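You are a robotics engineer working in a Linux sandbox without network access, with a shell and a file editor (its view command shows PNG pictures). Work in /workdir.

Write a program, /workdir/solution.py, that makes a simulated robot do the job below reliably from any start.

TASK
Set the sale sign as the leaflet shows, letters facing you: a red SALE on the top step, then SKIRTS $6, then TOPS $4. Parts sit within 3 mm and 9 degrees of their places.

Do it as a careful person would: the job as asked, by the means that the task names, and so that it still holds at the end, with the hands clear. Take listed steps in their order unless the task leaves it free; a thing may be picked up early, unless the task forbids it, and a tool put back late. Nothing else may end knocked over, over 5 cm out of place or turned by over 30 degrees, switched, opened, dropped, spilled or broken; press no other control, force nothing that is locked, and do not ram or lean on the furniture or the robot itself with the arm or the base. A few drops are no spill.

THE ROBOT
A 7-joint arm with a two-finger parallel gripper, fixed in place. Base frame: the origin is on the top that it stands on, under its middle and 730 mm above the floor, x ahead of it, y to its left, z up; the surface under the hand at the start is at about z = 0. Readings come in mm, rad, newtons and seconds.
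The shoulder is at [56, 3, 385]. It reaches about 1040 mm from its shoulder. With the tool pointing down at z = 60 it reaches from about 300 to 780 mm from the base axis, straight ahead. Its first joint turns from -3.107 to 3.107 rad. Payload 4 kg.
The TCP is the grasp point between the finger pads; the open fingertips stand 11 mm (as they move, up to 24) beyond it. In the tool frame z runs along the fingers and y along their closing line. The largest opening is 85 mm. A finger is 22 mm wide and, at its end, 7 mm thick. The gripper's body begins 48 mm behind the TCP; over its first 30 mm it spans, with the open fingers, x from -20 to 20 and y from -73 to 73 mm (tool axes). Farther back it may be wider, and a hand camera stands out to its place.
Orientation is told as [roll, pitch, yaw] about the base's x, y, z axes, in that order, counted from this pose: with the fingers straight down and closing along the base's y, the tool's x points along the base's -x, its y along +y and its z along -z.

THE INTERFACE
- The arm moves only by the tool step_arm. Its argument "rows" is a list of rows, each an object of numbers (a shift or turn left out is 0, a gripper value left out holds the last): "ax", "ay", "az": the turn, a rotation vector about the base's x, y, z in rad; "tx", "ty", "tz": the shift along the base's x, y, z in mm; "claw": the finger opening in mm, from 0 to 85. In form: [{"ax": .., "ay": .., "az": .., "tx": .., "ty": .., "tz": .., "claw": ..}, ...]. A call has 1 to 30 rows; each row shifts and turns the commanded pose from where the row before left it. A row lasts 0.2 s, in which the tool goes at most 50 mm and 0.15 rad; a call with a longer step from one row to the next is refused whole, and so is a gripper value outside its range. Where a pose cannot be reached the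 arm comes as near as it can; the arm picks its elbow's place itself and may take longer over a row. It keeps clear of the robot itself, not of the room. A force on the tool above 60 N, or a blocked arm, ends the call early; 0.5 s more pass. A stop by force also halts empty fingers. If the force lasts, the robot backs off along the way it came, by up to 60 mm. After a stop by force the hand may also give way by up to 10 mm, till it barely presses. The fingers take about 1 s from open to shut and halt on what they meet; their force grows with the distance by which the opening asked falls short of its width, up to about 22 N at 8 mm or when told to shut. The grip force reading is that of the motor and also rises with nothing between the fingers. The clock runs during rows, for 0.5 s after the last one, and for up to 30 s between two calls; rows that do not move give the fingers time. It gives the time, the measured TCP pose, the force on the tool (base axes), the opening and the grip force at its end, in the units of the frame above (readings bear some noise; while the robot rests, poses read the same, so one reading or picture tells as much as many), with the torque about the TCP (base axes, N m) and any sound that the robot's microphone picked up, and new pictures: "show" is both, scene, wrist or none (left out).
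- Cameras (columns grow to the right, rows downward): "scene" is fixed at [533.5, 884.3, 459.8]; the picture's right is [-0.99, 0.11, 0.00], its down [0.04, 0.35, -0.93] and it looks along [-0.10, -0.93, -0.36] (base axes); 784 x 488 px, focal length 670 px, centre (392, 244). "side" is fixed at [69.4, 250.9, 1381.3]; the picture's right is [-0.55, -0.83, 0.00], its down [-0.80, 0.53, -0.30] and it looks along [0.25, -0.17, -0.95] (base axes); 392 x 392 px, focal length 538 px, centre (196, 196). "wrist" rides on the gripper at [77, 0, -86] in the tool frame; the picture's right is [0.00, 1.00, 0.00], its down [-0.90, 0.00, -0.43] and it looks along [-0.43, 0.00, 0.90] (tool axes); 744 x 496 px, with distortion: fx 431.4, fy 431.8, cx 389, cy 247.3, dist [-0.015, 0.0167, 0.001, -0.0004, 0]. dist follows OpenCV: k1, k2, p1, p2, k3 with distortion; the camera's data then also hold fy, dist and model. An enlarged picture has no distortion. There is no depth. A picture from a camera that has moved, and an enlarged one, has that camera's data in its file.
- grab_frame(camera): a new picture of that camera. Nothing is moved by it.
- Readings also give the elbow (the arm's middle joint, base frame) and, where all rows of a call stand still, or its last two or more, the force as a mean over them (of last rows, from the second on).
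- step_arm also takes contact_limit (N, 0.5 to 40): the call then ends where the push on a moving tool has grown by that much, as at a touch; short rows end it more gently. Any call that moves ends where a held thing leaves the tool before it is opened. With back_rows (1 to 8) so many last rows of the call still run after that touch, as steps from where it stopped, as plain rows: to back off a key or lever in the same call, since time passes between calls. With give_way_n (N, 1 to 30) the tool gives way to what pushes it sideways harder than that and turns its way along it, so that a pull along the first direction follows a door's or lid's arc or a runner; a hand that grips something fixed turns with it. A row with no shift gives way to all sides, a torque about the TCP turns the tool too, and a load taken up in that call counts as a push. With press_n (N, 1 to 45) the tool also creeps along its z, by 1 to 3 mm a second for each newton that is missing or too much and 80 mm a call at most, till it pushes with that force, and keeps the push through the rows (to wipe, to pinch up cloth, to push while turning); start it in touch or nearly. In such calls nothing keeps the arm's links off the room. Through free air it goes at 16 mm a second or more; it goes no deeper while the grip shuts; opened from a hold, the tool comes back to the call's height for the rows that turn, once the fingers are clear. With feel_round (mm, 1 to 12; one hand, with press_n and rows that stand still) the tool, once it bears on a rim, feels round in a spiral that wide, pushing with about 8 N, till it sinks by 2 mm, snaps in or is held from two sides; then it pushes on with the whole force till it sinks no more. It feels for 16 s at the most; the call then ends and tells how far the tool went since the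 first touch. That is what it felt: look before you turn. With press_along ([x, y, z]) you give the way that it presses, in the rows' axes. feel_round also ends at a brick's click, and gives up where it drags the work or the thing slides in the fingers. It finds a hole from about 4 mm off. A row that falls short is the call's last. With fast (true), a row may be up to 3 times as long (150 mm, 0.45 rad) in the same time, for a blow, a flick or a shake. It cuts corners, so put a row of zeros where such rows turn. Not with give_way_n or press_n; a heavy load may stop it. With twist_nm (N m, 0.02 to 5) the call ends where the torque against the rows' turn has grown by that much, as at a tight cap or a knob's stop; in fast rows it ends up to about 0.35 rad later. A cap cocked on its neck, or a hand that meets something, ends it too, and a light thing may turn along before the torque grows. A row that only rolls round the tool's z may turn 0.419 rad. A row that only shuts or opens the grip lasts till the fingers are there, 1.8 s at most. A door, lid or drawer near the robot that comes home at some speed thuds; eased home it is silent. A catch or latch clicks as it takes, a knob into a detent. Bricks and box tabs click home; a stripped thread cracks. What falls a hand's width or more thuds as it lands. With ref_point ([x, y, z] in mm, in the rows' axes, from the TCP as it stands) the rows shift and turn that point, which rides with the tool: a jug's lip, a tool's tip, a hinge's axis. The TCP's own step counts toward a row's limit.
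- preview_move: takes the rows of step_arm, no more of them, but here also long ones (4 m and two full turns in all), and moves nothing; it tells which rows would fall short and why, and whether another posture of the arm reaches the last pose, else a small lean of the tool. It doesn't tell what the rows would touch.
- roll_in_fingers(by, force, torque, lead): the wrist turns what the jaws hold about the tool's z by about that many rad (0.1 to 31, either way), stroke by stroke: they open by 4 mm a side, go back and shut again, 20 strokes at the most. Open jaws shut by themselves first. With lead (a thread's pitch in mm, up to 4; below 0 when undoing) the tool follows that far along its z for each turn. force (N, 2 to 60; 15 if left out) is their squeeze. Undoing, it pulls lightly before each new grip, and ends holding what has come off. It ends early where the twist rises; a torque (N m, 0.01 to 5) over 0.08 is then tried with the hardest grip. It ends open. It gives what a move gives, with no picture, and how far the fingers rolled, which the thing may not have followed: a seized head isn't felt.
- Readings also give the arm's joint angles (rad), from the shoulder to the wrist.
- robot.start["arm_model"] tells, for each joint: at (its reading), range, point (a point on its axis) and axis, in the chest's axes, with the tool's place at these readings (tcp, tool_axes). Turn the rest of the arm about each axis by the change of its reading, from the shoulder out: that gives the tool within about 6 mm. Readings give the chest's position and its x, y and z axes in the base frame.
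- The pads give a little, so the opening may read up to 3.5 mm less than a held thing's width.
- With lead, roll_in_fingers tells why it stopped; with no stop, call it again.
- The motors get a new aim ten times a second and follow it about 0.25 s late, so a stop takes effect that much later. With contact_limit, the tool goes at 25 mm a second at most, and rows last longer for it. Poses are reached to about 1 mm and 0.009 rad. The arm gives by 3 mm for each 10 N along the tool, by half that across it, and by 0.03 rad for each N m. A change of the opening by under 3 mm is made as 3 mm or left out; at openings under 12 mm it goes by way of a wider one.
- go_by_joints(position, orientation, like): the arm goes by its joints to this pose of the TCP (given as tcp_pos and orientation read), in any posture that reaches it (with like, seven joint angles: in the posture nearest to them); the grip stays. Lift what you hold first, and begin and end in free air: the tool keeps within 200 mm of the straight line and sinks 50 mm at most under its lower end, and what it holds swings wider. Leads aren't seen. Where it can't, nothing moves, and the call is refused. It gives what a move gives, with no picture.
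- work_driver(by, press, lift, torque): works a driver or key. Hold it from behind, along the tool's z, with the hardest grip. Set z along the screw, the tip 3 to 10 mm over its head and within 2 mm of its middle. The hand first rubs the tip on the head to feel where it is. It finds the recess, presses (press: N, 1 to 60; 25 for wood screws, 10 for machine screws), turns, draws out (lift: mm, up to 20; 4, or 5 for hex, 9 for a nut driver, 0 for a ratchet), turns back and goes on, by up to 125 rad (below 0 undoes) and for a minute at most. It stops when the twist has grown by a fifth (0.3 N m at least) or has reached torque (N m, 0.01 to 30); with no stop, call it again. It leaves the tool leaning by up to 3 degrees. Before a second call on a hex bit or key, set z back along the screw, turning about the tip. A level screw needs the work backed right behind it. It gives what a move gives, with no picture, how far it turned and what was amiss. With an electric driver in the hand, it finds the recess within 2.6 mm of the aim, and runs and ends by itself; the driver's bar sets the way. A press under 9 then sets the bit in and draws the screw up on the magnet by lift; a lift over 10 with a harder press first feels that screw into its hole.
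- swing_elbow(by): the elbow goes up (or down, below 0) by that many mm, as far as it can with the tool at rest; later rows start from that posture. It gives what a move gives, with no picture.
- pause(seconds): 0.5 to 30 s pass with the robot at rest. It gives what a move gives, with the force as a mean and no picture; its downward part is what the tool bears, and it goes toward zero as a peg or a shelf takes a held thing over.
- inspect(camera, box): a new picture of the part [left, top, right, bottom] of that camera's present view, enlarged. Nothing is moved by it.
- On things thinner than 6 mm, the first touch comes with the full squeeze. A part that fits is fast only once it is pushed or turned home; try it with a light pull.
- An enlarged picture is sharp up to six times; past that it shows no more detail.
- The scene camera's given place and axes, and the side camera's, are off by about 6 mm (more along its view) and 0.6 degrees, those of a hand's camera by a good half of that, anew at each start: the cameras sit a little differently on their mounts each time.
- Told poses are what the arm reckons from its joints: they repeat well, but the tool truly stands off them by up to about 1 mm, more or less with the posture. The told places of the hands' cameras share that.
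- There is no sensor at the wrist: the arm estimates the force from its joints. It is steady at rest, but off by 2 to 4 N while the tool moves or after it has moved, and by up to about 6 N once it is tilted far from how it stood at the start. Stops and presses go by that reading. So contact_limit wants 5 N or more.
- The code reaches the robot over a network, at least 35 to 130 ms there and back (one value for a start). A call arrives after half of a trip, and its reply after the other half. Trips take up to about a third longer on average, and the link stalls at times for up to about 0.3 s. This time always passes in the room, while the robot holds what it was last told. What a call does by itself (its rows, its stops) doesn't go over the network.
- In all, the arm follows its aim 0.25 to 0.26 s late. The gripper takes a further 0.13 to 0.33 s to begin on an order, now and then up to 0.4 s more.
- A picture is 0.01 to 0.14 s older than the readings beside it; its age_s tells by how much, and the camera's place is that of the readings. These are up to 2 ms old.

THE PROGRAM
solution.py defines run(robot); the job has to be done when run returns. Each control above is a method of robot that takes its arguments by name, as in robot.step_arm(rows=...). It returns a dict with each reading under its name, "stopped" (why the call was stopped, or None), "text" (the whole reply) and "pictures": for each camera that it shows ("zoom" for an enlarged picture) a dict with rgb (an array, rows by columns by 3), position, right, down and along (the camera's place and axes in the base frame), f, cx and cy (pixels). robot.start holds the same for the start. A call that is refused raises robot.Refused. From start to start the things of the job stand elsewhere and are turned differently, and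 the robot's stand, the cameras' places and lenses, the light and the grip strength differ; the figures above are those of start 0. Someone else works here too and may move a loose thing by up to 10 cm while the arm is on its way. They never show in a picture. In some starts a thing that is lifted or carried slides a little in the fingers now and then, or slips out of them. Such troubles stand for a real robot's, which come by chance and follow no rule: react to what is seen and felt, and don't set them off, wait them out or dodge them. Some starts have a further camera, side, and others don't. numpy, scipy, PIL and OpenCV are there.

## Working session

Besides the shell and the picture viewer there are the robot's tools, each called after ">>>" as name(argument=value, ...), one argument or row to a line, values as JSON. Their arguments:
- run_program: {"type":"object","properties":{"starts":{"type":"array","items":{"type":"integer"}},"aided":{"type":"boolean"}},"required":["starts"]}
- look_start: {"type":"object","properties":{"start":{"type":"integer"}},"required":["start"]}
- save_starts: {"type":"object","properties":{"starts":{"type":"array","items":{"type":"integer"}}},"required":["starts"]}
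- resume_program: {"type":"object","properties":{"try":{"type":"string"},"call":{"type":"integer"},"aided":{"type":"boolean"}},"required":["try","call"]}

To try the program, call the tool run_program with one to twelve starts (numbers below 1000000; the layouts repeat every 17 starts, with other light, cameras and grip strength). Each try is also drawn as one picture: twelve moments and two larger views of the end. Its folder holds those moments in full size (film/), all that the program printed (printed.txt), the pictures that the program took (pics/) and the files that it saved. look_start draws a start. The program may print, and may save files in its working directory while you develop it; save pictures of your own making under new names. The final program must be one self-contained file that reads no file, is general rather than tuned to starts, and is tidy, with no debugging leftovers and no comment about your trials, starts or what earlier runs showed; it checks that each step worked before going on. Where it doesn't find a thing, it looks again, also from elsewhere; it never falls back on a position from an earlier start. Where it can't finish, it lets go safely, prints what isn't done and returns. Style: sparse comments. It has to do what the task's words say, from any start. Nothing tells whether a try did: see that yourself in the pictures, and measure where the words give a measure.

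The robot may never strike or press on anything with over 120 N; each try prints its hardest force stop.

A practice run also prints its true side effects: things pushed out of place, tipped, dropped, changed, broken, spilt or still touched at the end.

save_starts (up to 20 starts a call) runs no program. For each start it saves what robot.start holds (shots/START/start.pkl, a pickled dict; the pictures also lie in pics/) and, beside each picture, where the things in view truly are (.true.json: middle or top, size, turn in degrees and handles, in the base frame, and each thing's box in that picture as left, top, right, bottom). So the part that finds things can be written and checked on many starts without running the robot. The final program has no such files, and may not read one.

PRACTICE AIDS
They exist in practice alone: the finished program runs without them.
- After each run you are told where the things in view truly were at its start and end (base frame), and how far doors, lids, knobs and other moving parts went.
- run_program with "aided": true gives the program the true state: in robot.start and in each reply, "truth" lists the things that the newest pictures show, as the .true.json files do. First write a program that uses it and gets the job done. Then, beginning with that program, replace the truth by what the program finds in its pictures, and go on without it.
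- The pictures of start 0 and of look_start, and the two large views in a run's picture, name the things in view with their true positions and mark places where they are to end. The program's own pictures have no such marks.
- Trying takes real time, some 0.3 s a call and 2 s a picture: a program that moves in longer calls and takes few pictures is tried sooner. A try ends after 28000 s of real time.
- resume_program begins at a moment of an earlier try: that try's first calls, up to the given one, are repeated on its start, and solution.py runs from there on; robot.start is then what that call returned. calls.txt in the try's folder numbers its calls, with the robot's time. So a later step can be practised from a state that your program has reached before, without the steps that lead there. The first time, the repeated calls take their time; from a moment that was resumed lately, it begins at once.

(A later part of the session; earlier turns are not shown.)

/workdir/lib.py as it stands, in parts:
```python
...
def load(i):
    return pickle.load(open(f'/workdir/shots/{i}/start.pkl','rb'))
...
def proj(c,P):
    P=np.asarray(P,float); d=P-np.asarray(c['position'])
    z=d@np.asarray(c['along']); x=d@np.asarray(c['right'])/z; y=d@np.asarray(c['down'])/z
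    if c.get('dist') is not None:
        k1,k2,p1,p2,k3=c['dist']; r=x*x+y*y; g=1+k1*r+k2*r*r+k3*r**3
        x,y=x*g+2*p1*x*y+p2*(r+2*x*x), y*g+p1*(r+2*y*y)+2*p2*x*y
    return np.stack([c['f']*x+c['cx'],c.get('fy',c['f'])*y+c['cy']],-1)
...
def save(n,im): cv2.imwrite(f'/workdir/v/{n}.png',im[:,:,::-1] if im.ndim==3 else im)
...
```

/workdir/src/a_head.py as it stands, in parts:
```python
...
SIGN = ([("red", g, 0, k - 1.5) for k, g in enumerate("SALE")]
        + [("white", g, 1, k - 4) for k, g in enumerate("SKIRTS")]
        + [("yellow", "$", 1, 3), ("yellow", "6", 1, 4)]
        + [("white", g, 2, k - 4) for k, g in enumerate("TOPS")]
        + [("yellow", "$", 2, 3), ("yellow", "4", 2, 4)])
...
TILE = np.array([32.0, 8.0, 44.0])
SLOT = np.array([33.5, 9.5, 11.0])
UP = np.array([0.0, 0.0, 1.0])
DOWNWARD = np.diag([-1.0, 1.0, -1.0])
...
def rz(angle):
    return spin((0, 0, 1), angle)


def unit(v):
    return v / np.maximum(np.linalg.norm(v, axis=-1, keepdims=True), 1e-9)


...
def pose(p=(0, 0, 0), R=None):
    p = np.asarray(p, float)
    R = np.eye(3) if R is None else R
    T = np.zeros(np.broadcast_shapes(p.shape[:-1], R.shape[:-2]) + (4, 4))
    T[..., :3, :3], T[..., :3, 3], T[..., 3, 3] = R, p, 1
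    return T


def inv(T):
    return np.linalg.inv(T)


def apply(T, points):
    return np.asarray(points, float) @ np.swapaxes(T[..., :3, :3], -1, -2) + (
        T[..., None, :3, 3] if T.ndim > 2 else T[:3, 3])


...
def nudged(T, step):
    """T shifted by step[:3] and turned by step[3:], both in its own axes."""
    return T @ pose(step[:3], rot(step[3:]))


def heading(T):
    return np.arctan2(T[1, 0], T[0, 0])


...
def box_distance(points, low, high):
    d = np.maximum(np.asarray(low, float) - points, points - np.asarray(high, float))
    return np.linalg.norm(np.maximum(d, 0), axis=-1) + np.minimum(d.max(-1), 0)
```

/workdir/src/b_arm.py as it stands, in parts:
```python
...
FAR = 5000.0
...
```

View /workdir/v/fing.png

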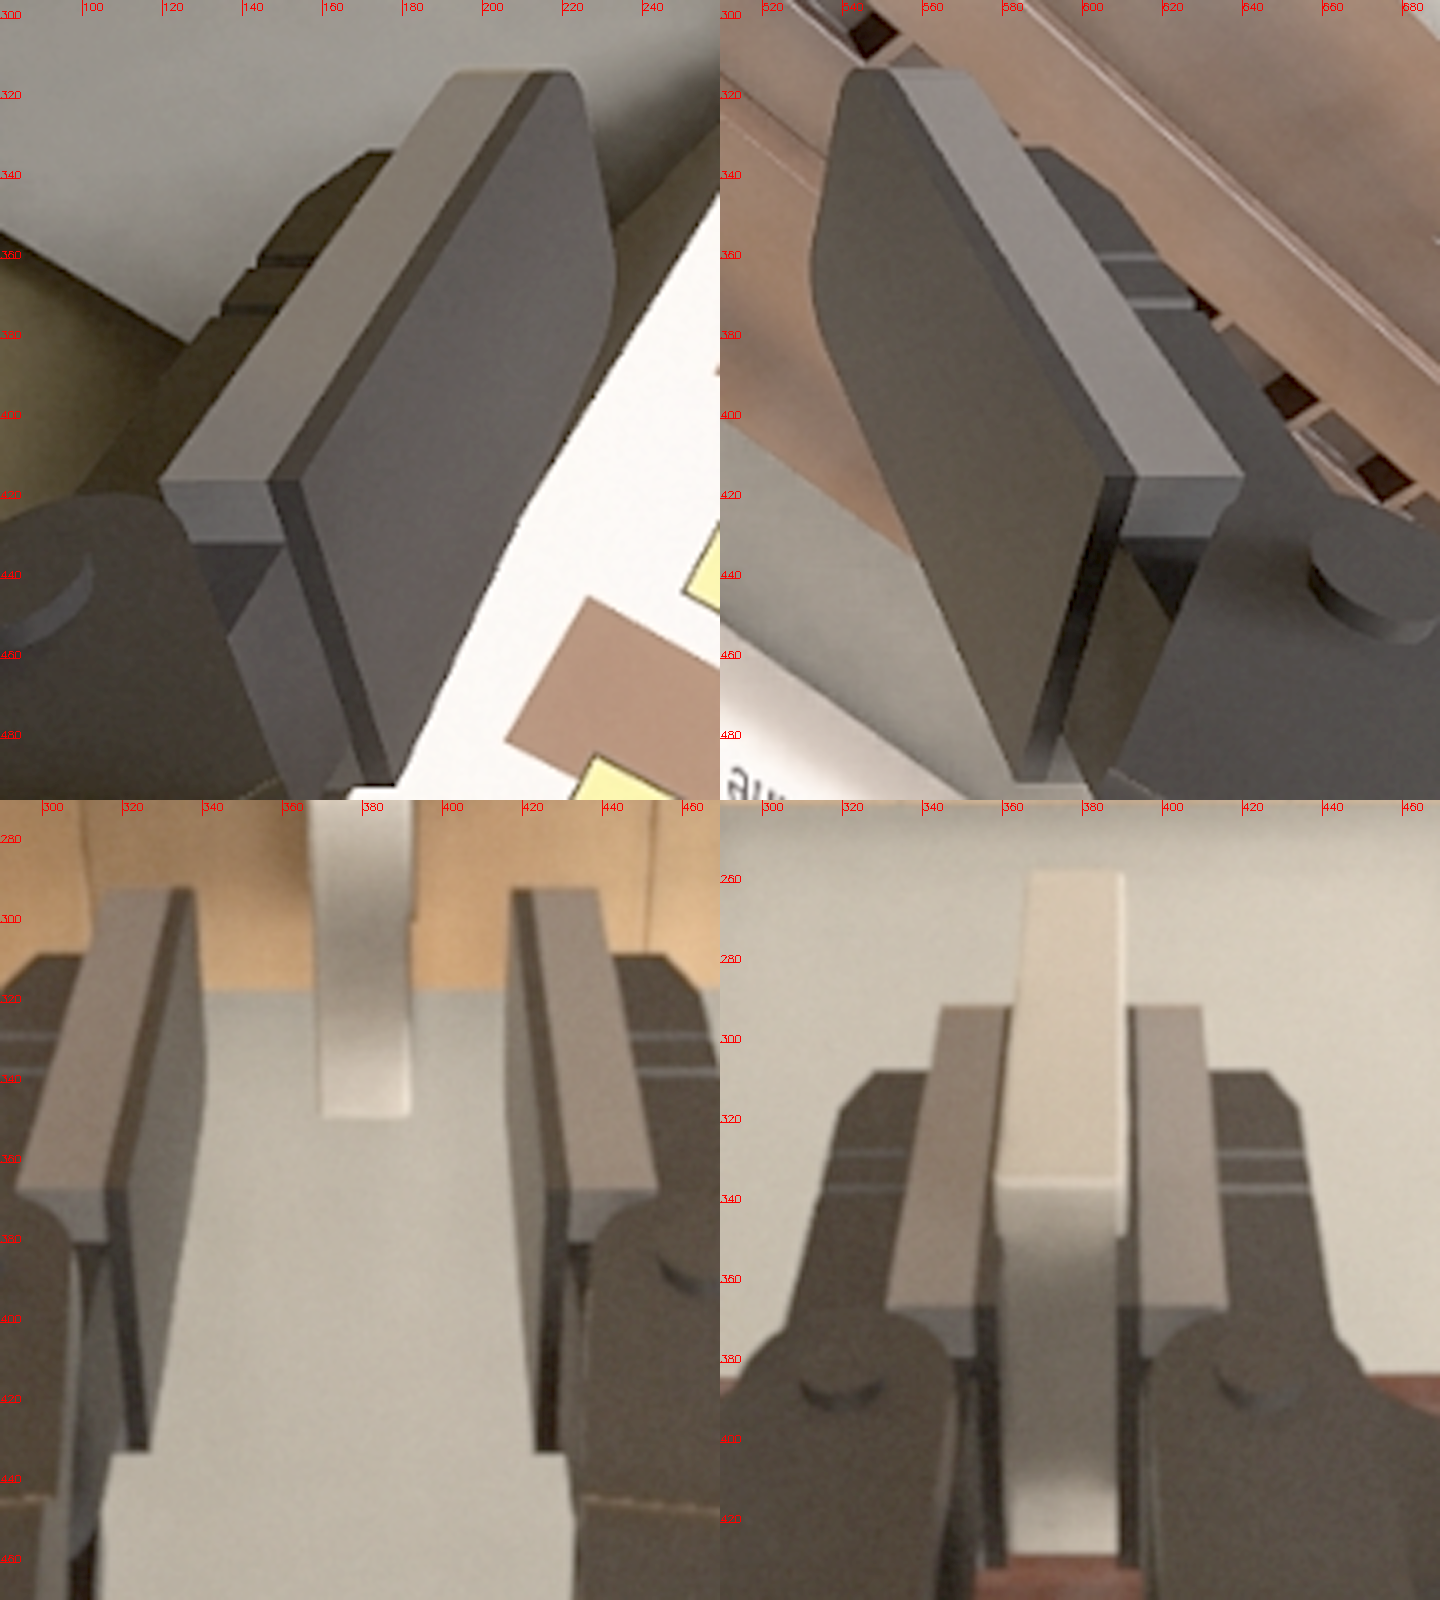

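View /workdir/v/allwrist.png

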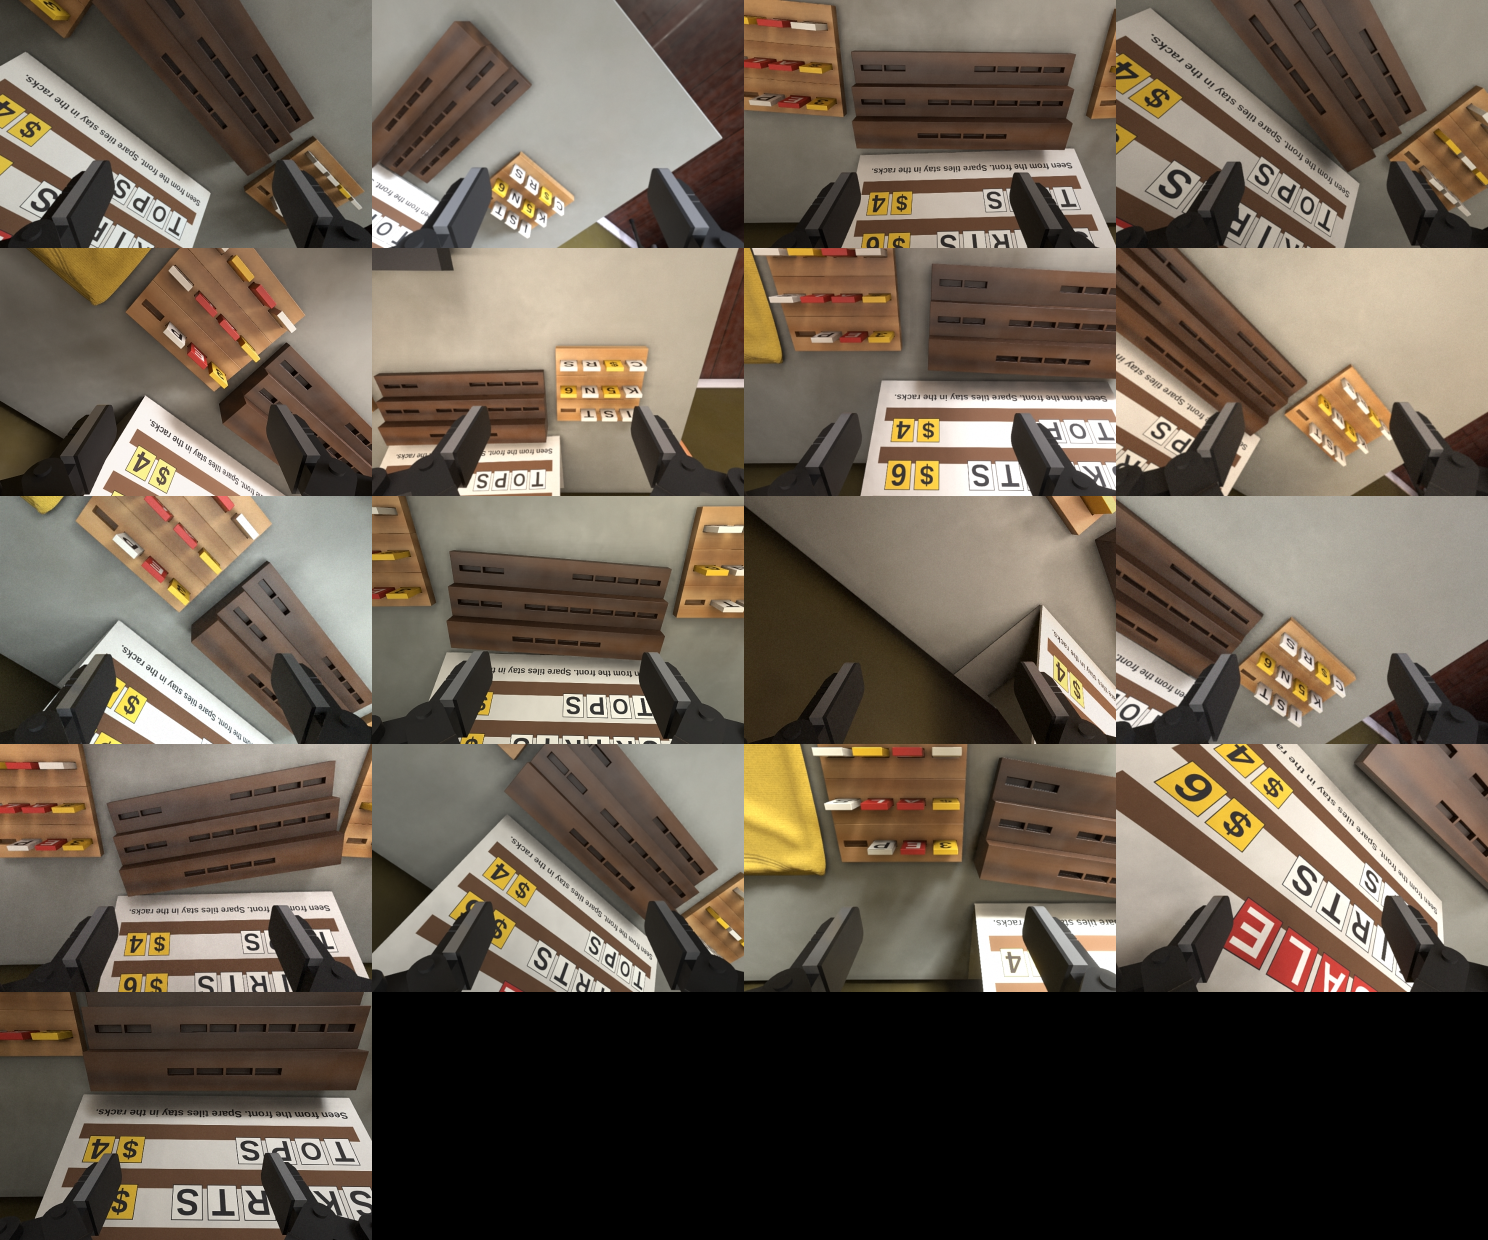

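```bash
cd /workdir; cat > src/c_view.py <<'E'


class View:
    """A picture with its camera; hand holds the boxes of the gripper that hide a part of it."""

    def __init__(self, picture, offset=0.0, hand=()):
        axes = np.array([picture[k] for k in ("right", "down", "along")], float).T
        self.pose = pose(np.array(picture["position"]) + offset, Rotation.from_matrix(axes).as_matrix())
        self.eye = self.pose[:3, 3]
        self.focal = np.array([picture["f"], picture.get("fy") or picture["f"]])
        self.centre = np.array([picture["cx"], picture["cy"]])
        self.rgb = np.asarray(picture["rgb"], np.float32)
        if picture.get("dist") is not None:
            lens = np.vstack([np.c_[np.diag(self.focal), self.centre], UP])
            self.rgb = cv2.undistort(self.rgb, lens, np.array(picture["dist"], float))
        self.size = np.array(self.rgb.shape[1::-1])
        self.hand = list(hand)
        log = np.log(cv2.GaussianBlur(self.rgb, (0, 0), 0.8) + 4)
        self.tone = np.dstack([log[..., 1], log[..., 0] - log[..., 1], log[..., 1] - log[..., 2]])
        some = self.tone[::4, ::4].reshape(-1, 3)
        some = some[(some[:, 0] > np.median(some[:, 0])) & (some[:, 0] < np.log(250))]
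        self.tone -= np.median(some[np.argsort(np.abs(some[:, 1:] - 0.05).sum(1))[:len(some) // 3 + 1]], 0)

    def pixels(self, points):
        p = (points - self.eye) @ self.pose[:3, :3]
        return p[..., :2] / np.maximum(p[..., 2:], 1) * self.focal + self.centre

    def frames(self, uv, margin=4):
        return np.all((uv > margin) & (uv < self.size - 1 - margin), -1)

    def sees(self, points, boxes=()):
        """Whether points are in the picture and behind none of the boxes, each given as (pose, low, high)."""
        clear = self.frames(self.pixels(points))
        for T, low, high in self.hand + list(boxes):
            start, end = apply(inv(T), self.eye), apply(inv(T), points + 0.6 * unit(self.eye - points))
            t = (np.array([low, high]) - start) / (end - start + 1e-9)[..., None, :]
            clear &= t.min(-2).max(-1) > np.minimum(t.max(-2).min(-1), 1)
        return clear

    def sample(self, image, uv):
        flat = np.clip(uv, -9, 9999).reshape(len(uv), -1, 2).astype(np.float32)
        return cv2.remap(image, flat, None, cv2.INTER_LINEAR, borderMode=cv2.BORDER_REPLICATE).reshape(
            uv.shape[:-1] + image.shape[2:])


def line(a, b, piece, signed=False):
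    """Pieces of an edge as rows of (middle, half length, signed). A signed edge is brighter on its left."""
    a, b = np.array(a, float), np.array(b, float)
    n = max(1, int(round(np.linalg.norm(b - a) / piece)))
    return np.c_[a + (np.arange(n)[:, None] + 0.5) / n * (b - a), np.tile([*(b - a) * 0.3 / n, signed], (n, 1))]


def rim(low, high, z, piece, signed=False):
    corners = [(low[0], low[1], z), (low[0], high[1], z), (high[0], high[1], z), (high[0], low[1], z)]
    return np.vstack([line(corners[k - 1], corners[k], piece, signed) for k in range(4)])


def carried(T, edges):
    return np.c_[apply(T, edges[:, :3]), edges[:, 3:6] @ T[:3, :3].T, edges[:, 6]]


def across(view, edges):
    """The ends of edge pieces in the picture, and their normals there."""
    a, b = view.pixels(edges[:, :3] - edges[:, 3:6]), view.pixels(edges[:, :3] + edges[:, 3:6])
    return a, b, unit((b - a)[:, ::-1] * (1, -1))


def contrast(slope, signed):
    return np.where(signed > 0, slope.mean(-1), np.linalg.norm(slope, axis=-1) / 1.5)


def trace(view, edges, reach):
    """The best step in the picture within reach px of each edge piece: place, normal and strength."""
    a, b, normal = across(view, edges)
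    offsets = np.arange(-reach - 1, reach + 1.1, 0.5)
    along = a[:, None] + np.linspace(0, 1, 5)[:, None] * (b - a)[:, None]
    profile = view.sample(view.rgb, along[:, :, None] + offsets[:, None] * normal[:, None, None]).mean(1)
    slope = contrast(profile[:, 2:] - profile[:, :-2], edges[:, 6:]) / (profile.mean((1, 2))[:, None] + 15)
    peak = (slope[:, 1:-1] >= slope[:, :-2]) & (slope[:, 1:-1] >= slope[:, 2:])
    worth = peak * slope[:, 1:-1] * (1 - 0.6 * (offsets[2:-2] / reach) ** 2)
    rows, k = np.arange(len(edges)), worth.argmax(1)
    left, top, right = (slope[rows, k + j] for j in range(3))
    shift = offsets[k + 2] + np.clip(0.25 * (right - left) / np.maximum(2 * top - left - right, 1e-6), -0.25, 0.25)
    return (a + b) / 2 + shift[:, None] * normal, normal, peak[rows, k] * top


def fit(view, edges, T, spread, reaches=(6, 3, 2)):
    """Moves T, by about spread at most, till the edges lie on the picture's; tells which of them do."""
    if len(edges) < 3:
        return T, np.zeros(len(edges), bool)
    step, prior = np.zeros(6), np.diag(np.asarray(spread, float) ** -2)
    probes = np.diag([0.1] * 3 + [0.001] * 3)
    for reach in reaches:
        found, normal, strength = trace(view, carried(nudged(T, step), edges), reach)

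        def miss(x):
            return ((view.pixels(apply(nudged(T, x), edges[:, :3])) - found) * normal).sum(1)

        for scale in (0.8, 0.4, 0.25):
            r = miss(step)
            J = np.array([(miss(step + d) - r) / d.sum() for d in probes])
            weight = np.clip(strength / 0.05, 0, 1) ** 2 / (1 + (r / (scale * reach)) ** 2) ** 2
            step = step - np.linalg.solve(J * weight @ J.T + prior, J * weight @ r + prior @ step)
    return nudged(T, step), (np.abs(miss(step)) < 1) & (strength > 0.02)


def comb(view, edges, poses, blur):
    """For each of many like poses, how well the edges meet steps in the blurred picture."""
    image = cv2.GaussianBlur(np.log(view.rgb + 15), (0, 0), blur)
    slopes = np.dstack(np.gradient(image, axis=(1, 0))) * blur
    normal = across(view, carried(poses[len(poses) // 2], edges))[2].astype(np.float32)
    uv = view.pixels(apply(poses, edges[:, :3]))
    u, v = np.moveaxis(np.clip(uv + 0.5, 0, view.size - 1).astype(int), -1, 0)
    slope = slopes[v, u]
    slope = slope[..., :3] * normal[:, :1] + slope[..., 3:] * normal[:, 1:]
    return (np.tanh(contrast(slope, edges[:, 6]) / 0.06) * view.frames(uv)).mean(1)


def grid(*axes):
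    return np.stack(np.meshgrid(*axes, indexing="ij"), -1).reshape(-1, len(axes))


def span(reach, step):
    return np.arange(-(reach // step), reach // step + 1) * step


def finger_tip(opening):
    return np.sqrt(57 ** 2 - (opening / 2 - 6) ** 2) - 33


def hand_boxes(tool, opening):
    y, z = opening / 2, finger_tip(opening)
    return [(tool, (-13, y - 1, z - 42), (13, y + 20, z + 2)), (tool, (-13, -y - 20, z - 42), (13, 1 - y, z + 2)),
            (tool, (-20, -80, -70), (20, 80, z - 37))]
E
cat > dev.py <<'E'
import glob,os
from lib import *
for f in sorted(glob.glob('/workdir/src/[a-h]_*.py')): exec(compile(open(f).read(),f,'exec'))
np.set_printoptions(precision=2,suppress=True,linewidth=200)
def toolof(r): return pose(r['tcp_pos'],Rotation.from_euler('xyz',r['orientation']).as_matrix()@DOWNWARD)
def draw(view,edges,ok=None,s=2,g=.7,im=None):
    if im is None: im=np.ascontiguousarray((255*(np.clip(cv2.resize(view.rgb,None,fx=s,fy=s,interpolation=cv2.INTER_CUBIC),0,255)/255)**g).astype(np.uint8))
    a,b,n=across(view,edges)
    for k in range(len(a)):
        cv2.line(im,tuple(((a[k]+.5)*s*16-8).clip(-1e6,1e6).astype(int).tolist()),tuple(((b[k]+.5)*s*16-8).clip(-1e6,1e6).astype(int).tolist()),(0,255,0) if ok is None or ok[k] else (255,0,255),1,cv2.LINE_AA,4)
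    return im
E
cat > t6.py <<'E'
from dev import *
r=load(4); v=View(r['pictures']['wrist']); T=toolof(r); print(apply(inv(T),v.eye),r['grip_width'])
def back(v,T,uv,x=11):
    c=inv(T)@v.pose; d=c[:3,:3]@np.r_[(np.array(uv)-v.centre)/v.focal,1]; return c[:3,3]+d*(x-c[0,3])/d[0]
for uv in [(120,417),(146.5,417),(154,417),(212,314),(193,314),(640,415),(613,415),(606,415),(552,313.5),(571,313.5)]: print(uv,back(v,T,uv))
for uv in [(178,492),(585,491)]: print(uv,back(v,T,uv,-11))
# tone maps
ims=[]
for i in (0,3,6,10,13,14):
    row=[]
    for cam in ('scene','wrist'):
        v=View(load(i)['pictures'][cam]); t=v.tone
        row.append(cv2.resize(np.clip(np.dstack([t[...,1]*500+30,(t[...,0]+2)*60,t[...,2]*350+30]),0,255).astype(np.uint8),(480,310),interpolation=cv2.INTER_AREA))
    ims.append(np.vstack(row))
save('tone',np.vstack([np.hstack(ims[:3]),np.hstack(ims[3:])]))
E
python t6.py
```

```text
[ 76.8    0.45 -86.4 ] 85.1
(120, 417) [ 11.   -51.55 -25.27]
(146.5, 417) [ 11.   -46.43 -25.25]
(154, 417) [ 11.   -44.98 -25.25]
(212, 314) [ 11.   -46.71   9.66]
(193, 314) [ 11.   -51.76   9.63]
(640, 415) [ 11.    49.59 -24.42]
(613, 415) [ 11.    44.3  -24.44]
(606, 415) [ 11.    42.93 -24.45]
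(552, 313.5) [11.   44.2  10.32]
(571, 313.5) [11.   49.3  10.35]
(178, 492) [-11.  -44.9 -25.3]
(585, 491) [-11.    43.05 -24.82]
```

View /workdir/v/tone.png

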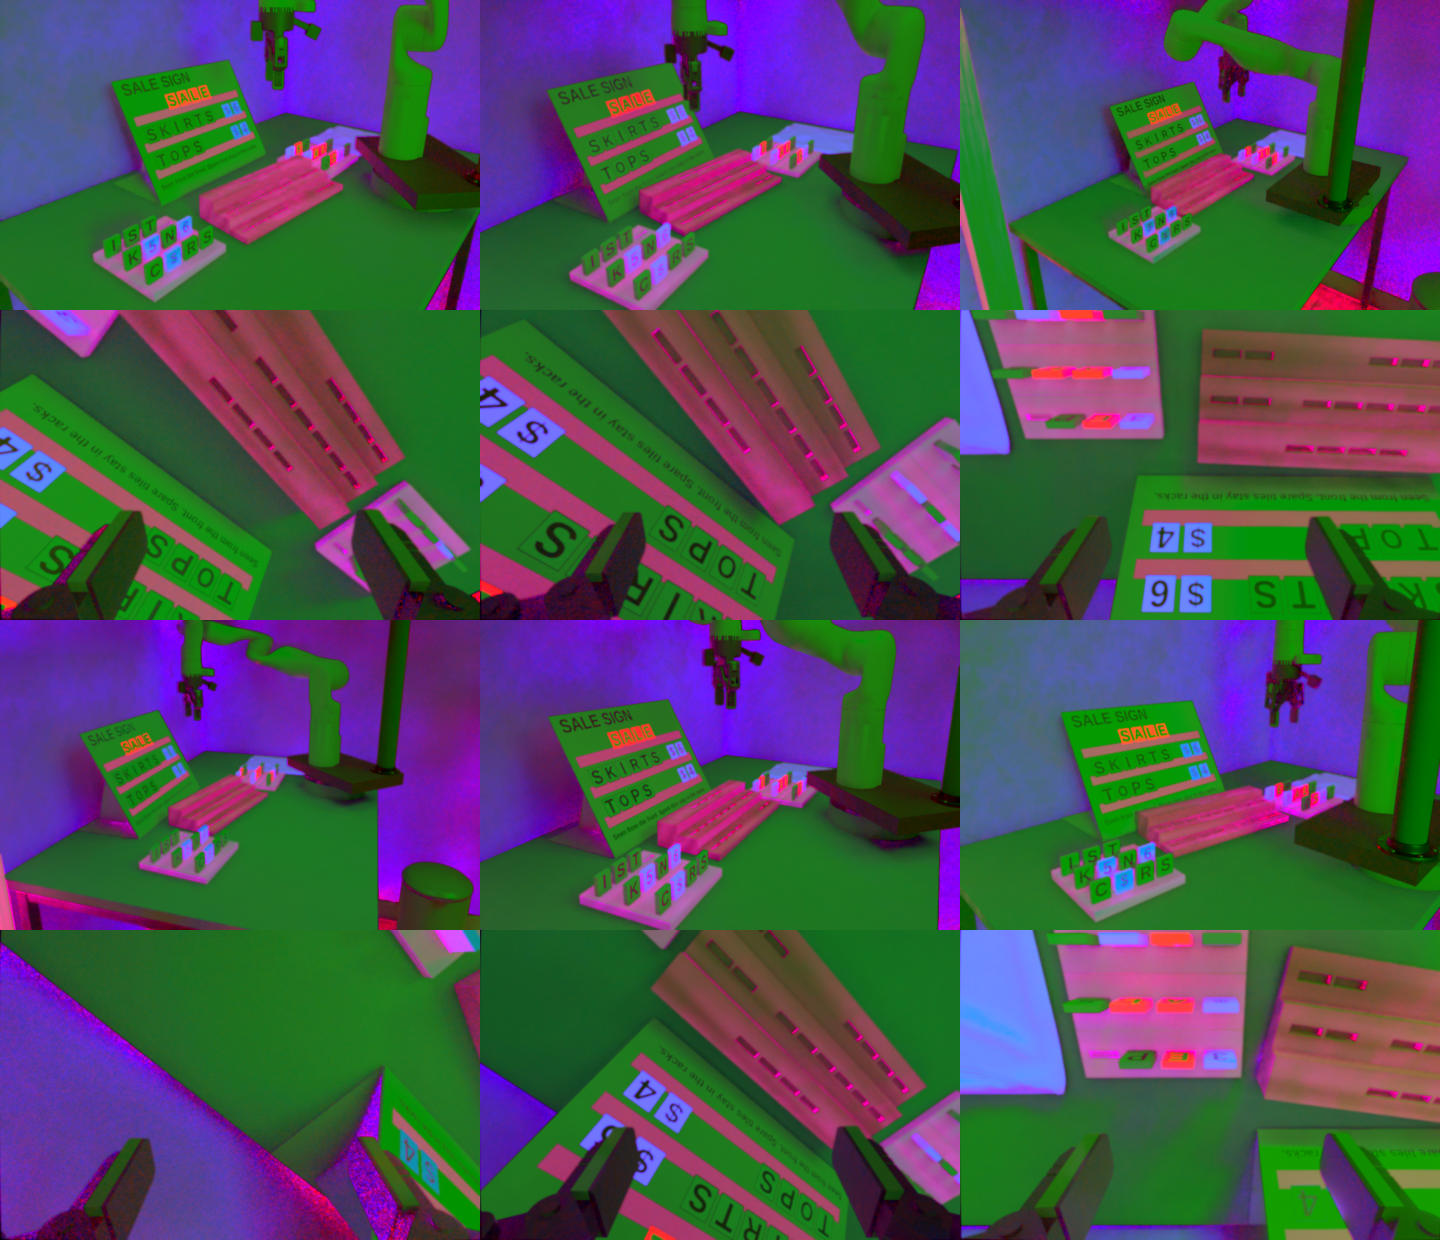

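```bash
cd /workdir; cat >> src/c_view.py <<'E'


def camera_offset(view, tool, opening):
    """How far the hand camera truly is from its told place, in tool axes, found from the finger pads."""
    edges, tip = [], finger_tip(opening) - 0.6
    for side in (-1, 1):
        face, inner, outer = side * (opening / 2 + np.array([0, 1.3, 6.35]))
        edges += [line(*[(11, inner, tip), (11, inner, tip - 35)][::side], 5, True),
                  line(*[(11, outer, tip - 35), (11, outer, tip - 12)][::side], 5, True),
                  line((11, inner, tip), (11, outer, tip), 1.7), line((11, inner, tip - 35), (11, outer, tip - 35), 1.7),
                  line((-11, face, tip - 4), (-11, face, tip - 28), 6)]
    edges = np.vstack(edges)
    poses = tool @ pose(grid(*[span(7, 0.5)] * 3))
    marks = comb(view, edges, poses, 1.5)
    T, good = fit(view, edges, poses[marks.argmax()], [2] * 3 + [0.003] * 3, (3, 2, 2))
    return -apply(inv(tool), apply(T, (0, 0, 10))) + (0, 0, 10), good.mean()
E
cat > src/d_holder.py <<'E'


class Holder:
    """The block or a rack: decks as (low corner, high corner), slots by the middle of their mouth."""

    def __init__(self, name, decks, slots):
        self.name, self.decks, self.slots = name, np.array(decks, float), np.array(slots, float)
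        self.tiles = [None] * len(slots)
        self.pose = None

    def seat(self, k):
        """The pose of a tile's foot in slot k, in the holder's frame."""
        return pose(self.slots[k] - UP * SLOT[2])

    def boxes(self, T):
        filled = [(T @ self.seat(k), *TILE_BOX) for k, tile in enumerate(self.tiles) if tile]
        return [(T, low, high) for low, high in self.decks] + filled

    def edges(self, piece):
        parts = [rim(low, high, high[2], 2 * piece) for low, high in self.decks]
        for mouth, tile in zip(self.slots, self.tiles):
            size, z = (TILE, mouth[2] + TILE[2] - SLOT[2]) if tile else (SLOT, mouth[2])
            parts.append(rim(mouth - size / 2, mouth + size / 2, z, piece, not tile))
        return np.vstack(parts)


TILE_BOX = (-TILE[0] / 2, -TILE[1] / 2, 0), (TILE[0] / 2, TILE[1] / 2, TILE[2])


def sign_block():
    decks = [((-175, 25 - 50 * k, 0), (175, 75 - 50 * k, 56 - 20 * k)) for k in range(3)]
    return Holder("block", decks, [(37 * column, 50 - 50 * k, 56 - 20 * k) for _, _, k, column in SIGN])


def tile_rack(name):
    rack = Holder(name, [((-89.5, -87, 0), (89.5, 87, 16))], grid(span(58, 58), 43 * (np.arange(4) - 1.5), [16])[:, [1, 0, 2]])
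    rack.tiles = [UNREAD] * 12
    return rack


UNREAD = ("unread", "tile")
E
cat > t7.py <<'E'
from dev import *
import time
O=[];S={}
for i in range(17):
    r=load(i); v=View(r['pictures']['wrist']); 
    T=v.pose@inv(pose((77,0,-86.3),Rotation.from_matrix(np.array([(0,1,0),(-.9028,0,-.43),(-.43,0,.9028)]).T).as_matrix()))
    t=time.time(); o,g=camera_offset(v,T,r['grip_width']); O.append(o); print(i,o,round(g,2),r['grip_width'],round(time.time()-t,2),v.focal,v.centre,r['pictures']['wrist']['dist'])
    P=tp(i)
    for cam in ('scene','wrist'):
        v=View(r['pictures'][cam],hand=hand_boxes(T,85) if cam=='wrist' else ())
        for k,h in enumerate([sign_block(),tile_rack('l'),tile_rack('r')]):
            pts=np.vstack([grid(np.linspace(lo[0]+12,hi[0]-12,12),np.linspace(lo[1]+10,hi[1]-10,6),[hi[2]]) for lo,hi in h.decks]); pts=apply(P[k],pts)
            ok=v.sees(pts,h.boxes(P[k]))
            if ok.sum()>12: S.setdefault((cam,min(k,1)),[]).append(np.median(v.sample(v.tone,v.pixels(pts[ok])[None])[0],0))
print(np.mean(O,0),np.std(O,0))
for k in S: print(k,len(S[k]),'\n',np.percentile(S[k],[0,10,50,90,100],axis=0).T)
E
python t7.py
```

```text
0 [-4.6   0.76  7.71] 0.91 85.3 0.24 [431.4 431.8] [389.  247.3] [-0.01  0.02  0.   -0.    0.  ]
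1 [-0.36 -1.5   8.02] 0.77 85.2 0.17 [431.4 431.8] [389.  247.3] [-0.01  0.02  0.   -0.    0.  ]
2 [5.05 1.85 5.93] 0.98 85.1 0.16 [431.4 431.8] [389.  247.3] [-0.01  0.02  0.   -0.    0.  ]
3 [ 3.35 -2.92 -2.64] 0.86 85.3 0.16 [431.4 431.8] [389.  247.3] [-0.01  0.02  0.   -0.    0.  ]
4 [-2.95  1.67  2.04] 0.89 85.1 0.16 [431.4 431.8] [389.  247.3] [-0.01  0.02  0.   -0.    0.  ]
5 [ 2.81  3.56 -4.93] 0.86 85.3 0.16 [431.4 431.8] [389.  247.3] [-0.01  0.02  0.   -0.    0.  ]
6 [1.25 1.44 3.68] 0.86 85.0 0.16 [431.4 431.8] [389.  247.3] [-0.01  0.02  0.   -0.    0.  ]
7 [-1.5  -3.8  -2.41] 0.86 85.2 0.16 [431.4 431.8] [389.  247.3] [-0.01  0.02  0.   -0.    0.  ]
8 [-4.73  0.37  6.  ] 0.86 85.2 0.16 [431.4 431.8] [389.  247.3] [-0.01  0.02  0.   -0.    0.  ]
9 [-1.76  0.68 -0.15] 0.89 85.1 0.16 [431.4 431.8] [389.  247.3] [-0.01  0.02  0.   -0.    0.  ]
10 [ 1.48 -0.33  4.48] 0.8 85.0 0.16 [431.4 431.8] [389.  247.3] [-0.01  0.02  0.   -0.    0.  ]
11 [-0.93 -2.    0.51] 0.89 85.3 0.21 [431.4 431.8] [389.  247.3] [-0.01  0.02  0.   -0.    0.  ]
12 [-0.6   0.56  3.79] 0.86 85.2 0.17 [431.4 431.8] [389.  247.3] [-0.01  0.02  0.   -0.    0.  ]
13 [-2.2  -1.89  1.84] 0.91 85.1 0.16 [431.4 431.8] [389.  247.3] [-0.01  0.02  0.   -0.    0.  ]
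14 [-4.29 -2.25  7.55] 0.8 85.2 0.16 [431.4 431.8] [389.  247.3] [-0.01  0.02  0.   -0.    0.  ]
15 [-4.51  1.86 -0.06] 0.89 85.1 0.16 [431.4 431.8] [389.  247.3] [-0.01  0.02  0.   -0.    0.  ]
16 [ 4.52  1.96 -4.55] 0.89 85.1 0.16 [431.4 431.8] [389.  247.3] [-0.01  0.02  0.   -0.    0.  ]
[-0.59  0.    2.17] [3.12 2.   4.1 ]
('scene', 0) 17 
 [[-1.35 -1.26 -1.09 -0.95 -0.83]
 [ 0.26  0.27  0.28  0.31  0.32]
 [ 0.15  0.16  0.2   0.23  0.25]]
('scene', 1) 34 
 [[-1.16 -0.77 -0.4  -0.15  0.04]
 [ 0.05  0.18  0.27  0.31  0.33]
 [ 0.01  0.2   0.34  0.38  0.47]]
('wrist', 0) 16 
 [[-1.23 -1.04 -0.9  -0.56 -0.42]
 [ 0.14  0.18  0.23  0.25  0.27]
 [ 0.06  0.09  0.13  0.16  0.16]]
('wrist', 1) 16 
 [[-0.92 -0.56 -0.45 -0.12 -0.02]
 [ 0.24  0.26  0.27  0.29  0.33]
 [ 0.24  0.29  0.36  0.39  0.4 ]]
```

```bash
cd /workdir; cat > src/d_holder.py <<'E'


TILE_BOX = (-TILE[0] / 2, -TILE[1] / 2, 0), (TILE[0] / 2, TILE[1] / 2, TILE[2])
UNREAD = ("unread", "tile")


def ramp(x, low, high):
    return np.clip((x - low) / (high - low), 0, 1)


def level(T):
    return pose((*T[:2, 3], 0), rz(heading(T)))


class Holder:
    """The block or a rack: decks as (low corner, high corner), slots by the middle of their mouth."""

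    def __init__(self, name, decks, slots, tile=None):
        self.name, self.decks, self.slots = name, np.array(decks, float), np.array(slots, float)
        self.tiles = [tile] * len(slots)
        self.low, self.high = self.decks[:, 0].min(0), self.decks[:, 1].max(0)
        self.pose = None

    def seat(self, k):
        """The pose of a tile's foot in slot k, in the holder's frame."""
        return pose(self.slots[k] - UP * SLOT[2])

    def boxes(self, T):
        filled = [(T @ self.seat(k), *TILE_BOX) for k, tile in enumerate(self.tiles) if tile]
        return [(T, low, high) for low, high in self.decks] + filled

    def edges(self, view, T, piece):
        """The edges that show with the holder at T."""
        parts = [rim(low, high, high[2], 2 * piece) for low, high in self.decks]
        for mouth, tile in zip(self.slots, self.tiles):
            size, z = (TILE, mouth[2] + TILE[2] - SLOT[2]) if tile else (SLOT, mouth[2])
            parts.append(rim(mouth - size / 2, mouth + size / 2, z, piece, not tile))
        edges = np.vstack(parts)
        return edges[view.sees(apply(T, edges[:, :3]), self.boxes(T))]

    def wood(self, view):
        light, red, yellow = np.moveaxis(view.tone, -1, 0)
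        pale = ramp((yellow - red) / 0.09 + (light + 0.7) / 0.4, -0.8, 0.8)
        wood = ramp(red, 0.06, 0.15) * ramp(2 * red - yellow, -0.1, 0.05)
        return wood * np.where(red > 0.55, self.name != "block", 1 - pale if self.name == "block" else pale)

    def patches(self, view, centre, reach, count):
        """Places and turns at which the holder's outline best covers wood of its colour."""
        wood, xs = self.wood(view).astype(np.float32), span(reach + 200, 5)
        maps = []
        for z in (0, 0.7 * self.high[2], self.high[2]):
            points = (grid(xs, xs, [z]) + (*centre[:2], 0)).reshape(len(xs), len(xs), 3)
            maps.append(view.sample(wood, view.pixels(points)) * view.sees(points))
        cell, yaws = grid(span(215, 5), span(215, 5), [1]), np.radians(np.arange(0, 180, 4))
        marks = []
        for yaw in yaws:
            gap = box_distance(cell @ rz(yaw), (*self.low[:2], -FAR), (*self.high[:2], FAR)).reshape(87, 87)
            inner, ring = (gap < 0) * np.where(gap > -25, 1, 0.4), (gap > 4) & (gap < 24)
            marks.append(cv2.filter2D(maps[1], -1, inner / inner.sum())
                         - cv2.filter2D(np.minimum(maps[0], maps[2]), -1, 0.5 * ring / ring.sum()))
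        turn, mark, found = np.argmax(marks, 0), np.max(marks, 0), []
        x, y = np.meshgrid(xs, xs, indexing="ij")
        mark[np.hypot(x, y) > reach] = -1
        for _ in range(count):
            at = np.unravel_index(mark.argmax(), mark.shape)
            found.append((mark[at], pose((centre[0] + x[at], centre[1] + y[at], 0), rz(yaws[turn[at]]))))
            mark[np.hypot(x - x[at], y - y[at]) < 150] = -1
        return found

    def settle(self, view, T, reach=0.0, turn=0.0):
        """Fits the holder's edges near T; gives the pose and the share of them that was met."""
        depth = np.linalg.norm(T[:3, 3] - view.eye)
        edges = self.edges(view, T, 14)
        if reach and len(edges) > 15:
            step = max(1.5, reach / 8)
            x, y, yaw = grid(span(reach, step), span(reach, step), span(turn, step / self.high[0])).T
            poses = T @ pose(np.c_[x, y, 0 * x], rz(yaw))
            T = poses[comb(view, edges, poses, max(1.0, 0.5 * step * view.focal[0] / depth)).argmax()]
        for reaches in ((6, 4), (3, 2)):
            edges = self.edges(view, T, 7)
            T, good = fit(view, edges, T, (20, 20, 1.5, 0.006, 0.006, 0.1), reaches)
        return T, good.sum() / max(len(good), 60)


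def sign_block():
    decks = [((-175, 25 - 50 * k, 0), (175, 75 - 50 * k, 56 - 20 * k)) for k in range(3)]
    return Holder("block", decks, [(37 * column, 50 - 50 * k, 56 - 20 * k) for _, _, k, column in SIGN])


def tile_rack(name):
    slots = [(43 * (column - 1.5), 58 * row, 16) for row in (-1, 0, 1) for column in range(4)]
    return Holder(name, [((-89.5, -87, 0), (89.5, 87, 16))], slots, UNREAD)
E
cat > t8.py <<'E'
from dev import *
import time
for i in range(17):
    r=load(i); v=View(r['pictures']['scene']); P=tp(i); t=time.time(); out=[]
    for h,n in ((sign_block(),2),(tile_rack('l'),3)):
        for m,T in h.patches(v,(0,0),850,n):
            k=np.argmin([np.linalg.norm(p[:2,3]-T[:2,3]) for p in P]); d=inv(P[k])@T
            sym=180 if n==2 else 90
            out.append('%s%d %.2f (%4d %4d %3d)'%(h.name[0],k,m,d[0,3],d[1,3],(np.degrees(heading(d))+sym/2)%sym-sym/2))
    print(i,' | '.join(out),round(time.time()-t,1))
E
python t8.py
```

```text
0 b0 0.95 (  16   10   1) | b2 0.60 (-118  -44  -1) | l1 0.54 (  17    0   2) | l2 0.42 (  51    4  -3) | l2 0.25 (-138  521  -1) 2.7
1 b0 0.98 (   4    5   0) | b0 0.59 (-144   18 -12) | l2 0.68 (  -8    0   0) | l1 0.60 (   0   -5   1) | l2 0.20 ( 140  -20 -12) 2.4
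2 b0 0.95 ( -37   -4   1) | b0 0.65 ( 113   11   5) | l2 0.65 (  20   -7  -5) | l1 0.63 (   0   -8  -1) | l2 0.30 ( 689 -601 -13) 2.4
3 b0 0.97 ( -13    8   1) | b0 0.59 ( 136   13   1) | l2 0.64 (   4    0  -4) | l1 0.61 (   3   -6   0) | l2 0.17 ( -34 -143   1) 2.5
4 b0 0.95 (   6    5  -1) | b2 0.57 (-132   32   3) | l2 0.58 (  26    8   0) | l1 0.55 (   8   -8   0) | l2 0.19 (   5 -140   1) 2.4
5 b0 0.96 ( -26    1   1) | b1 0.56 ( 111   30   2) | l2 0.75 ( -15    3  -1) | l1 0.60 ( -12  -10   2) | l2 0.19 ( 134   -1  -1) 2.6
6 b0 0.97 (  -4   -3   1) | b0 0.60 ( 145  -10  -3) | l2 0.57 (   9   -5  -2) | l1 0.50 (  -1  -10  -3) | l1 0.19 (-152   -1   0) 2.4
7 b0 0.95 (  11   33  -1) | b0 0.65 ( 137  116  75) | l2 0.56 (  25   30  -5) | l1 0.52 (  -5    2   0) | l2 0.19 ( 157  104  32) 2.3
8 b0 0.96 ( -45  -22   1) | b0 0.60 ( 106  -13   5) | l2 0.62 ( -31  -27  -4) | l1 0.60 ( -19  -28  -2) | l2 0.19 ( -52 -176   1) 2.4
9 b0 0.95 (  16   16   2) | b0 0.59 (-133   15  -2) | l2 0.74 (  36    6  -3) | l1 0.66 (  13    0  -2) | l2 0.21 (-113   -1   8) 2.3
10 b0 0.95 (  -4   19   3) | b0 0.64 ( 144   30   3) | l1 0.63 (  10    3   0) | l2 0.56 (  44   11  -5) | l2 0.21 ( -61  -94  18) 2.3
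11 b0 0.96 ( -28  -14   1) | b0 0.54 ( 120    1   8) | l2 0.62 ( -32  -15  -2) | l1 0.55 ( -16  -26   0) | l2 0.17 ( -47 -164   0) 2.3
12 b0 0.97 (  38   13   0) | b0 0.61 (-110    0   8) | l2 0.59 (  54   10  -2) | l1 0.56 (  23    5   1) | l1 0.27 (-296   65 -12) 2.2
13 b0 0.95 ( -26   -7   2) | b1 0.60 ( 140  -11   3) | l1 0.60 (   2  -14  -4) | l2 0.57 (  -5  -11  -1) | l2 0.17 ( 139   25   6) 2.2
14 b0 0.96 ( -11    6  -1) | b0 0.61 ( 139   14   3) | l1 0.48 ( -10  -12   1) | l2 0.47 (   9    5  -5) | l0 0.25 (-108  335   9) 2.3
15 b0 0.96 ( -23   -9   0) | b1 0.56 ( 137  -34  14) | l2 0.68 (  -9  -20  -5) | l1 0.53 (  -6  -23  -1) | l2 0.17 (-128  298  -1) 2.3
16 b0 0.96 ( -21  -11   1) | b0 0.57 ( 129  -11  -2) | l2 0.67 (   0  -15  -5) | l1 0.57 (  -8  -17  -1) | l1 0.20 (  -1 -167   0) 2.3
```

```bash
cd /workdir; python - <<'E'
import re
s=open('src/d_holder.py').read()
s=s.replace("(20, 20, 1.5, 0.006, 0.006, 0.1)","(20, 20, 1.5 if view.hand else 12, 0.006, 0.006, 0.1)")
s=s.replace('''

def sign_block''','''
    def search(self, view, centre, reach, count=2):
        """The best fit within reach of a place, turned any way."""
        fits = [(self.pose, 0.0)]
        for mark, T in self.patches(view, centre, reach, count):
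            if mark > 0.15:
                other = rz(np.pi if self.name == "block" else np.pi / 2)
                fits += [self.settle(view, T @ pose(R=R), 16, 0.1) for R in (np.eye(3), other)]
        return max(fits, key=lambda f: f[1])


def sign_block''')
open('src/d_holder.py','w').write(s)
E
cat >> dev.py <<'E'
MOUNT=pose((77,0,-86.3),Rotation.from_matrix(np.array([(0,1,0),(-.9028,0,-.43),(-.43,0,.9028)]).T).as_matrix())
def wview(p,w,off=None):
    v=View(p); T=v.pose@inv(MOUNT)
    if off is None: off=camera_offset(v,T,w)[0]
    return View(p,T[:3,:3]@off,hand_boxes(T,w)),T,off
E
cat > t9.py <<'E'
from dev import *
import time
for cam in ('scene','wrist'):
  E=[]
  for i in range(17):
    r=load(i); P=tp(i); t=time.time(); out=[]
    v=View(r['pictures']['scene']) if cam=='scene' else wview(r['pictures']['wrist'],r['grip_width'])[0]
    for k,h in enumerate((sign_block(),tile_rack('l'),tile_rack('r'))):
        T,q=h.search(v,P[k][:2,3]+[30,-20],110,1)
        if T is None: out.append(' '*38); continue
        d=T[:3,3]-P[k][:3,3]; sym=360 if k==0 else 180
        out.append('%.2f (%5.1f %5.1f %5.1f %5.1f) n%3d'%(q,*d,(np.degrees(heading(T)-heading(P[k]))+sym/2)%sym-sym/2,len(h.edges(v,T,7))))
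        if q>.6: E.append(d)
    print('%2d'%i,' | '.join(out),round(time.time()-t,1))
  print(np.mean(E,0),np.std(E,0))
E
python t9.py
```

```text
 0 0.98 (-12.4 -13.1   5.5  -0.4) n390 | 0.90 ( -9.6 -19.7   3.5  -0.9) n176 | 0.72 (-18.7 -16.0   4.9  -0.8) n176 1.0
 1 0.96 (  1.2  -1.5  -0.8  -0.1) n390 | 0.86 (  4.1   0.8   1.9  -0.4) n175 | 0.87 (  1.3   2.5   0.5  -0.2) n180 0.9
 2 0.82 ( -2.4  27.4  -1.6  -0.3) n390 | 0.79 ( -2.9  -5.5  -1.4  -0.4) n178 | 0.82 ( -4.3  -7.0   1.0  -0.5) n178 1.0
 3 1.00 (  1.7  -6.8  -2.8   0.9) n390 | 0.90 (  1.7  -5.2  -2.3   0.2) n175 | 0.86 (  3.7  -6.3  -1.9  -0.1) n178 1.0
 4 0.96 ( -8.1  -4.7   6.7  -0.2) n390 | 0.90 ( -7.5  -5.1   2.6  -0.2) n179 | 0.82 ( -8.1  -4.5  10.8   0.1) n176 0.9
 5 1.00 (  2.9   5.8  -6.5   1.2) n390 | 0.87 ( -2.3   8.4  -5.2   1.1) n175 | 0.91 (  6.6   5.1  -4.3   0.6) n180 0.9
 6 0.98 ( -2.6  -8.2  -4.1   0.5) n390 | 0.74 ( -2.1  -7.4  -4.2  -0.0) n176 | 0.88 ( -3.3  -6.1  -2.6  -0.1) n177 0.9
 7 0.98 (  9.0   5.1  17.5   0.7) n390 | 0.52 ( 13.4 -12.6  -0.1   0.1) n177 | 0.82 ( 11.6   7.2  19.4   0.1) n174 0.9
 8 0.98 ( -2.2  13.9 -13.1   0.2) n390 | 0.66 ( -8.5  25.3  -7.6  -0.2) n177 | 0.89 ( -3.4  14.6 -15.3  -0.7) n178 1.0
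 9 0.99 (  0.3  -1.8  11.9   0.1) n390 | 0.66 (  2.7  -5.3  -8.2   0.6) n180 | 0.88 (  0.9  -4.2  11.5  -0.1) n184 1.0
10 0.96 (  5.6  -3.1   9.5   1.0) n390 | 0.76 (  6.4   1.4   9.2   0.3) n177 | 0.86 (  3.6 -10.1   9.1   0.4) n181 0.9
11 0.99 (  1.5  12.5  -9.3  -0.2) n390 | 0.85 (  0.4  17.1  -5.0  -0.2) n179 | 0.84 (  1.2  16.4  -8.1  -0.1) n176 0.9
12 0.98 ( -3.5 -16.6  15.0  -0.7) n390 | 0.81 ( -4.0 -13.1  14.6  -0.5) n177 | 0.85 ( -4.8 -17.7  15.8  -0.5) n176 1.0
13 0.98 ( -8.4  -2.4  -6.4  -1.0) n390 | 0.90 ( -4.8  -3.2  -3.8  -0.6) n177 | 0.80 (-10.6  -0.4  -8.3  -1.0) n179 0.9
14 0.94 (  0.9   8.0   3.0   0.7) n390 | 0.63 (-22.8  10.6   3.9  -0.2) n177 | 0.82 (  0.7   8.1   2.1  -0.9) n174 0.9
15 0.99 ( -9.8  -2.0 -10.0  -0.6) n390 | 0.70 ( -8.3   2.3  -6.4  -0.3) n176 | 0.89 (-11.3  -2.3 -10.4  -0.5) n177 0.9
16 0.98 (-10.1  -0.9  -4.2   0.0) n390 | 0.76 ( -8.0  -0.6  -4.2  -0.1) n178 | 0.88 (-10.6  -0.3  -3.6  -0.1) n179 0.9
[-2.95 -0.18  0.37] [ 6.71 10.16  8.3 ]
 0 0.88 ( -0.6  -1.9  -1.4   0.5) n290 | 0.43 ( -1.5   0.2  -1.4   0.4) n 29 |                                        1.0
 1 0.85 ( -2.4   1.5  -2.9  -0.1) n370 | 0.78 ( -2.0  -0.7  -1.3  -0.7) n 86 |                                        1.1
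 2 0.91 (  0.5  -1.5  -3.8  -0.6) n390 |                                        | 0.95 ( -0.6  -0.9  -2.5  -0.3) n119 1.2
 3 0.87 ( -1.7  -1.0  -1.8   0.7) n261 | 0.97 (-44.8  38.3   0.4   0.3) n 57 |                                        1.0
 4 0.68 ( -1.7  -3.7  -1.3  -0.3) n105 |                                        | 0.89 (  1.5  -0.4  -2.7   0.2) n170 1.0
 5 0.93 (  0.5   0.4  -3.1   0.7) n257 | 0.77 (  0.0   1.3  -0.7   0.4) n173 |                                        1.1
 6 0.88 ( -0.4   0.3  -1.8   0.4) n306 |                                        | 0.92 (  0.7   0.8  -2.9   0.2) n155 1.1
 7 0.90 (  1.6  -1.9  -0.4   0.1) n343 | 0.81 (  0.0  -0.3   0.8   0.4) n109 |                                        1.1
 8 0.92 (  0.5   0.5  -2.9   0.4) n147 |                                        | 0.91 (  1.3  -0.5  -2.8   0.2) n128 1.0
 9 0.92 (  0.6   0.4  -2.9  -0.5) n380 | 0.82 (  3.9   0.5  -2.5  -0.4) n 72 | 0.73 ( -3.3   2.7  -2.1  -0.8) n 45 1.1
10                                        |                                        |                                        0.7
11 0.85 (  0.4  -2.4  -1.7   0.1) n208 | 0.81 ( -0.6   0.0  -1.3   0.1) n 91 |                                        0.9
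12 0.87 (  0.2  -1.8  -2.6   0.1) n390 | 0.12 ( -8.8  -6.3  -0.0   6.7) n 20 | 0.95 (  1.5  -0.4  -1.5   0.2) n115 1.2
13 0.93 ( -1.4   1.6  -2.1   0.1) n318 | 0.18 ( -1.5 -65.6   0.1 -31.6) n 35 |                                        1.0
14 0.78 ( -0.4  -0.4  -1.1   0.1) n174 |                                        | 0.85 ( -0.6  -0.1  -0.7   0.1) n175 1.0
15 0.17 ( 25.3 -129.0   0.7  42.2) n319 |                                        |                                        1.0
16 0.88 (  1.0  -2.8  -1.5   0.3) n261 |                                        | 0.50 (  2.4   0.2  -0.7   0.2) n 33 1.0
[-1.66  1.   -1.83] [8.42 7.32 1.07]
```

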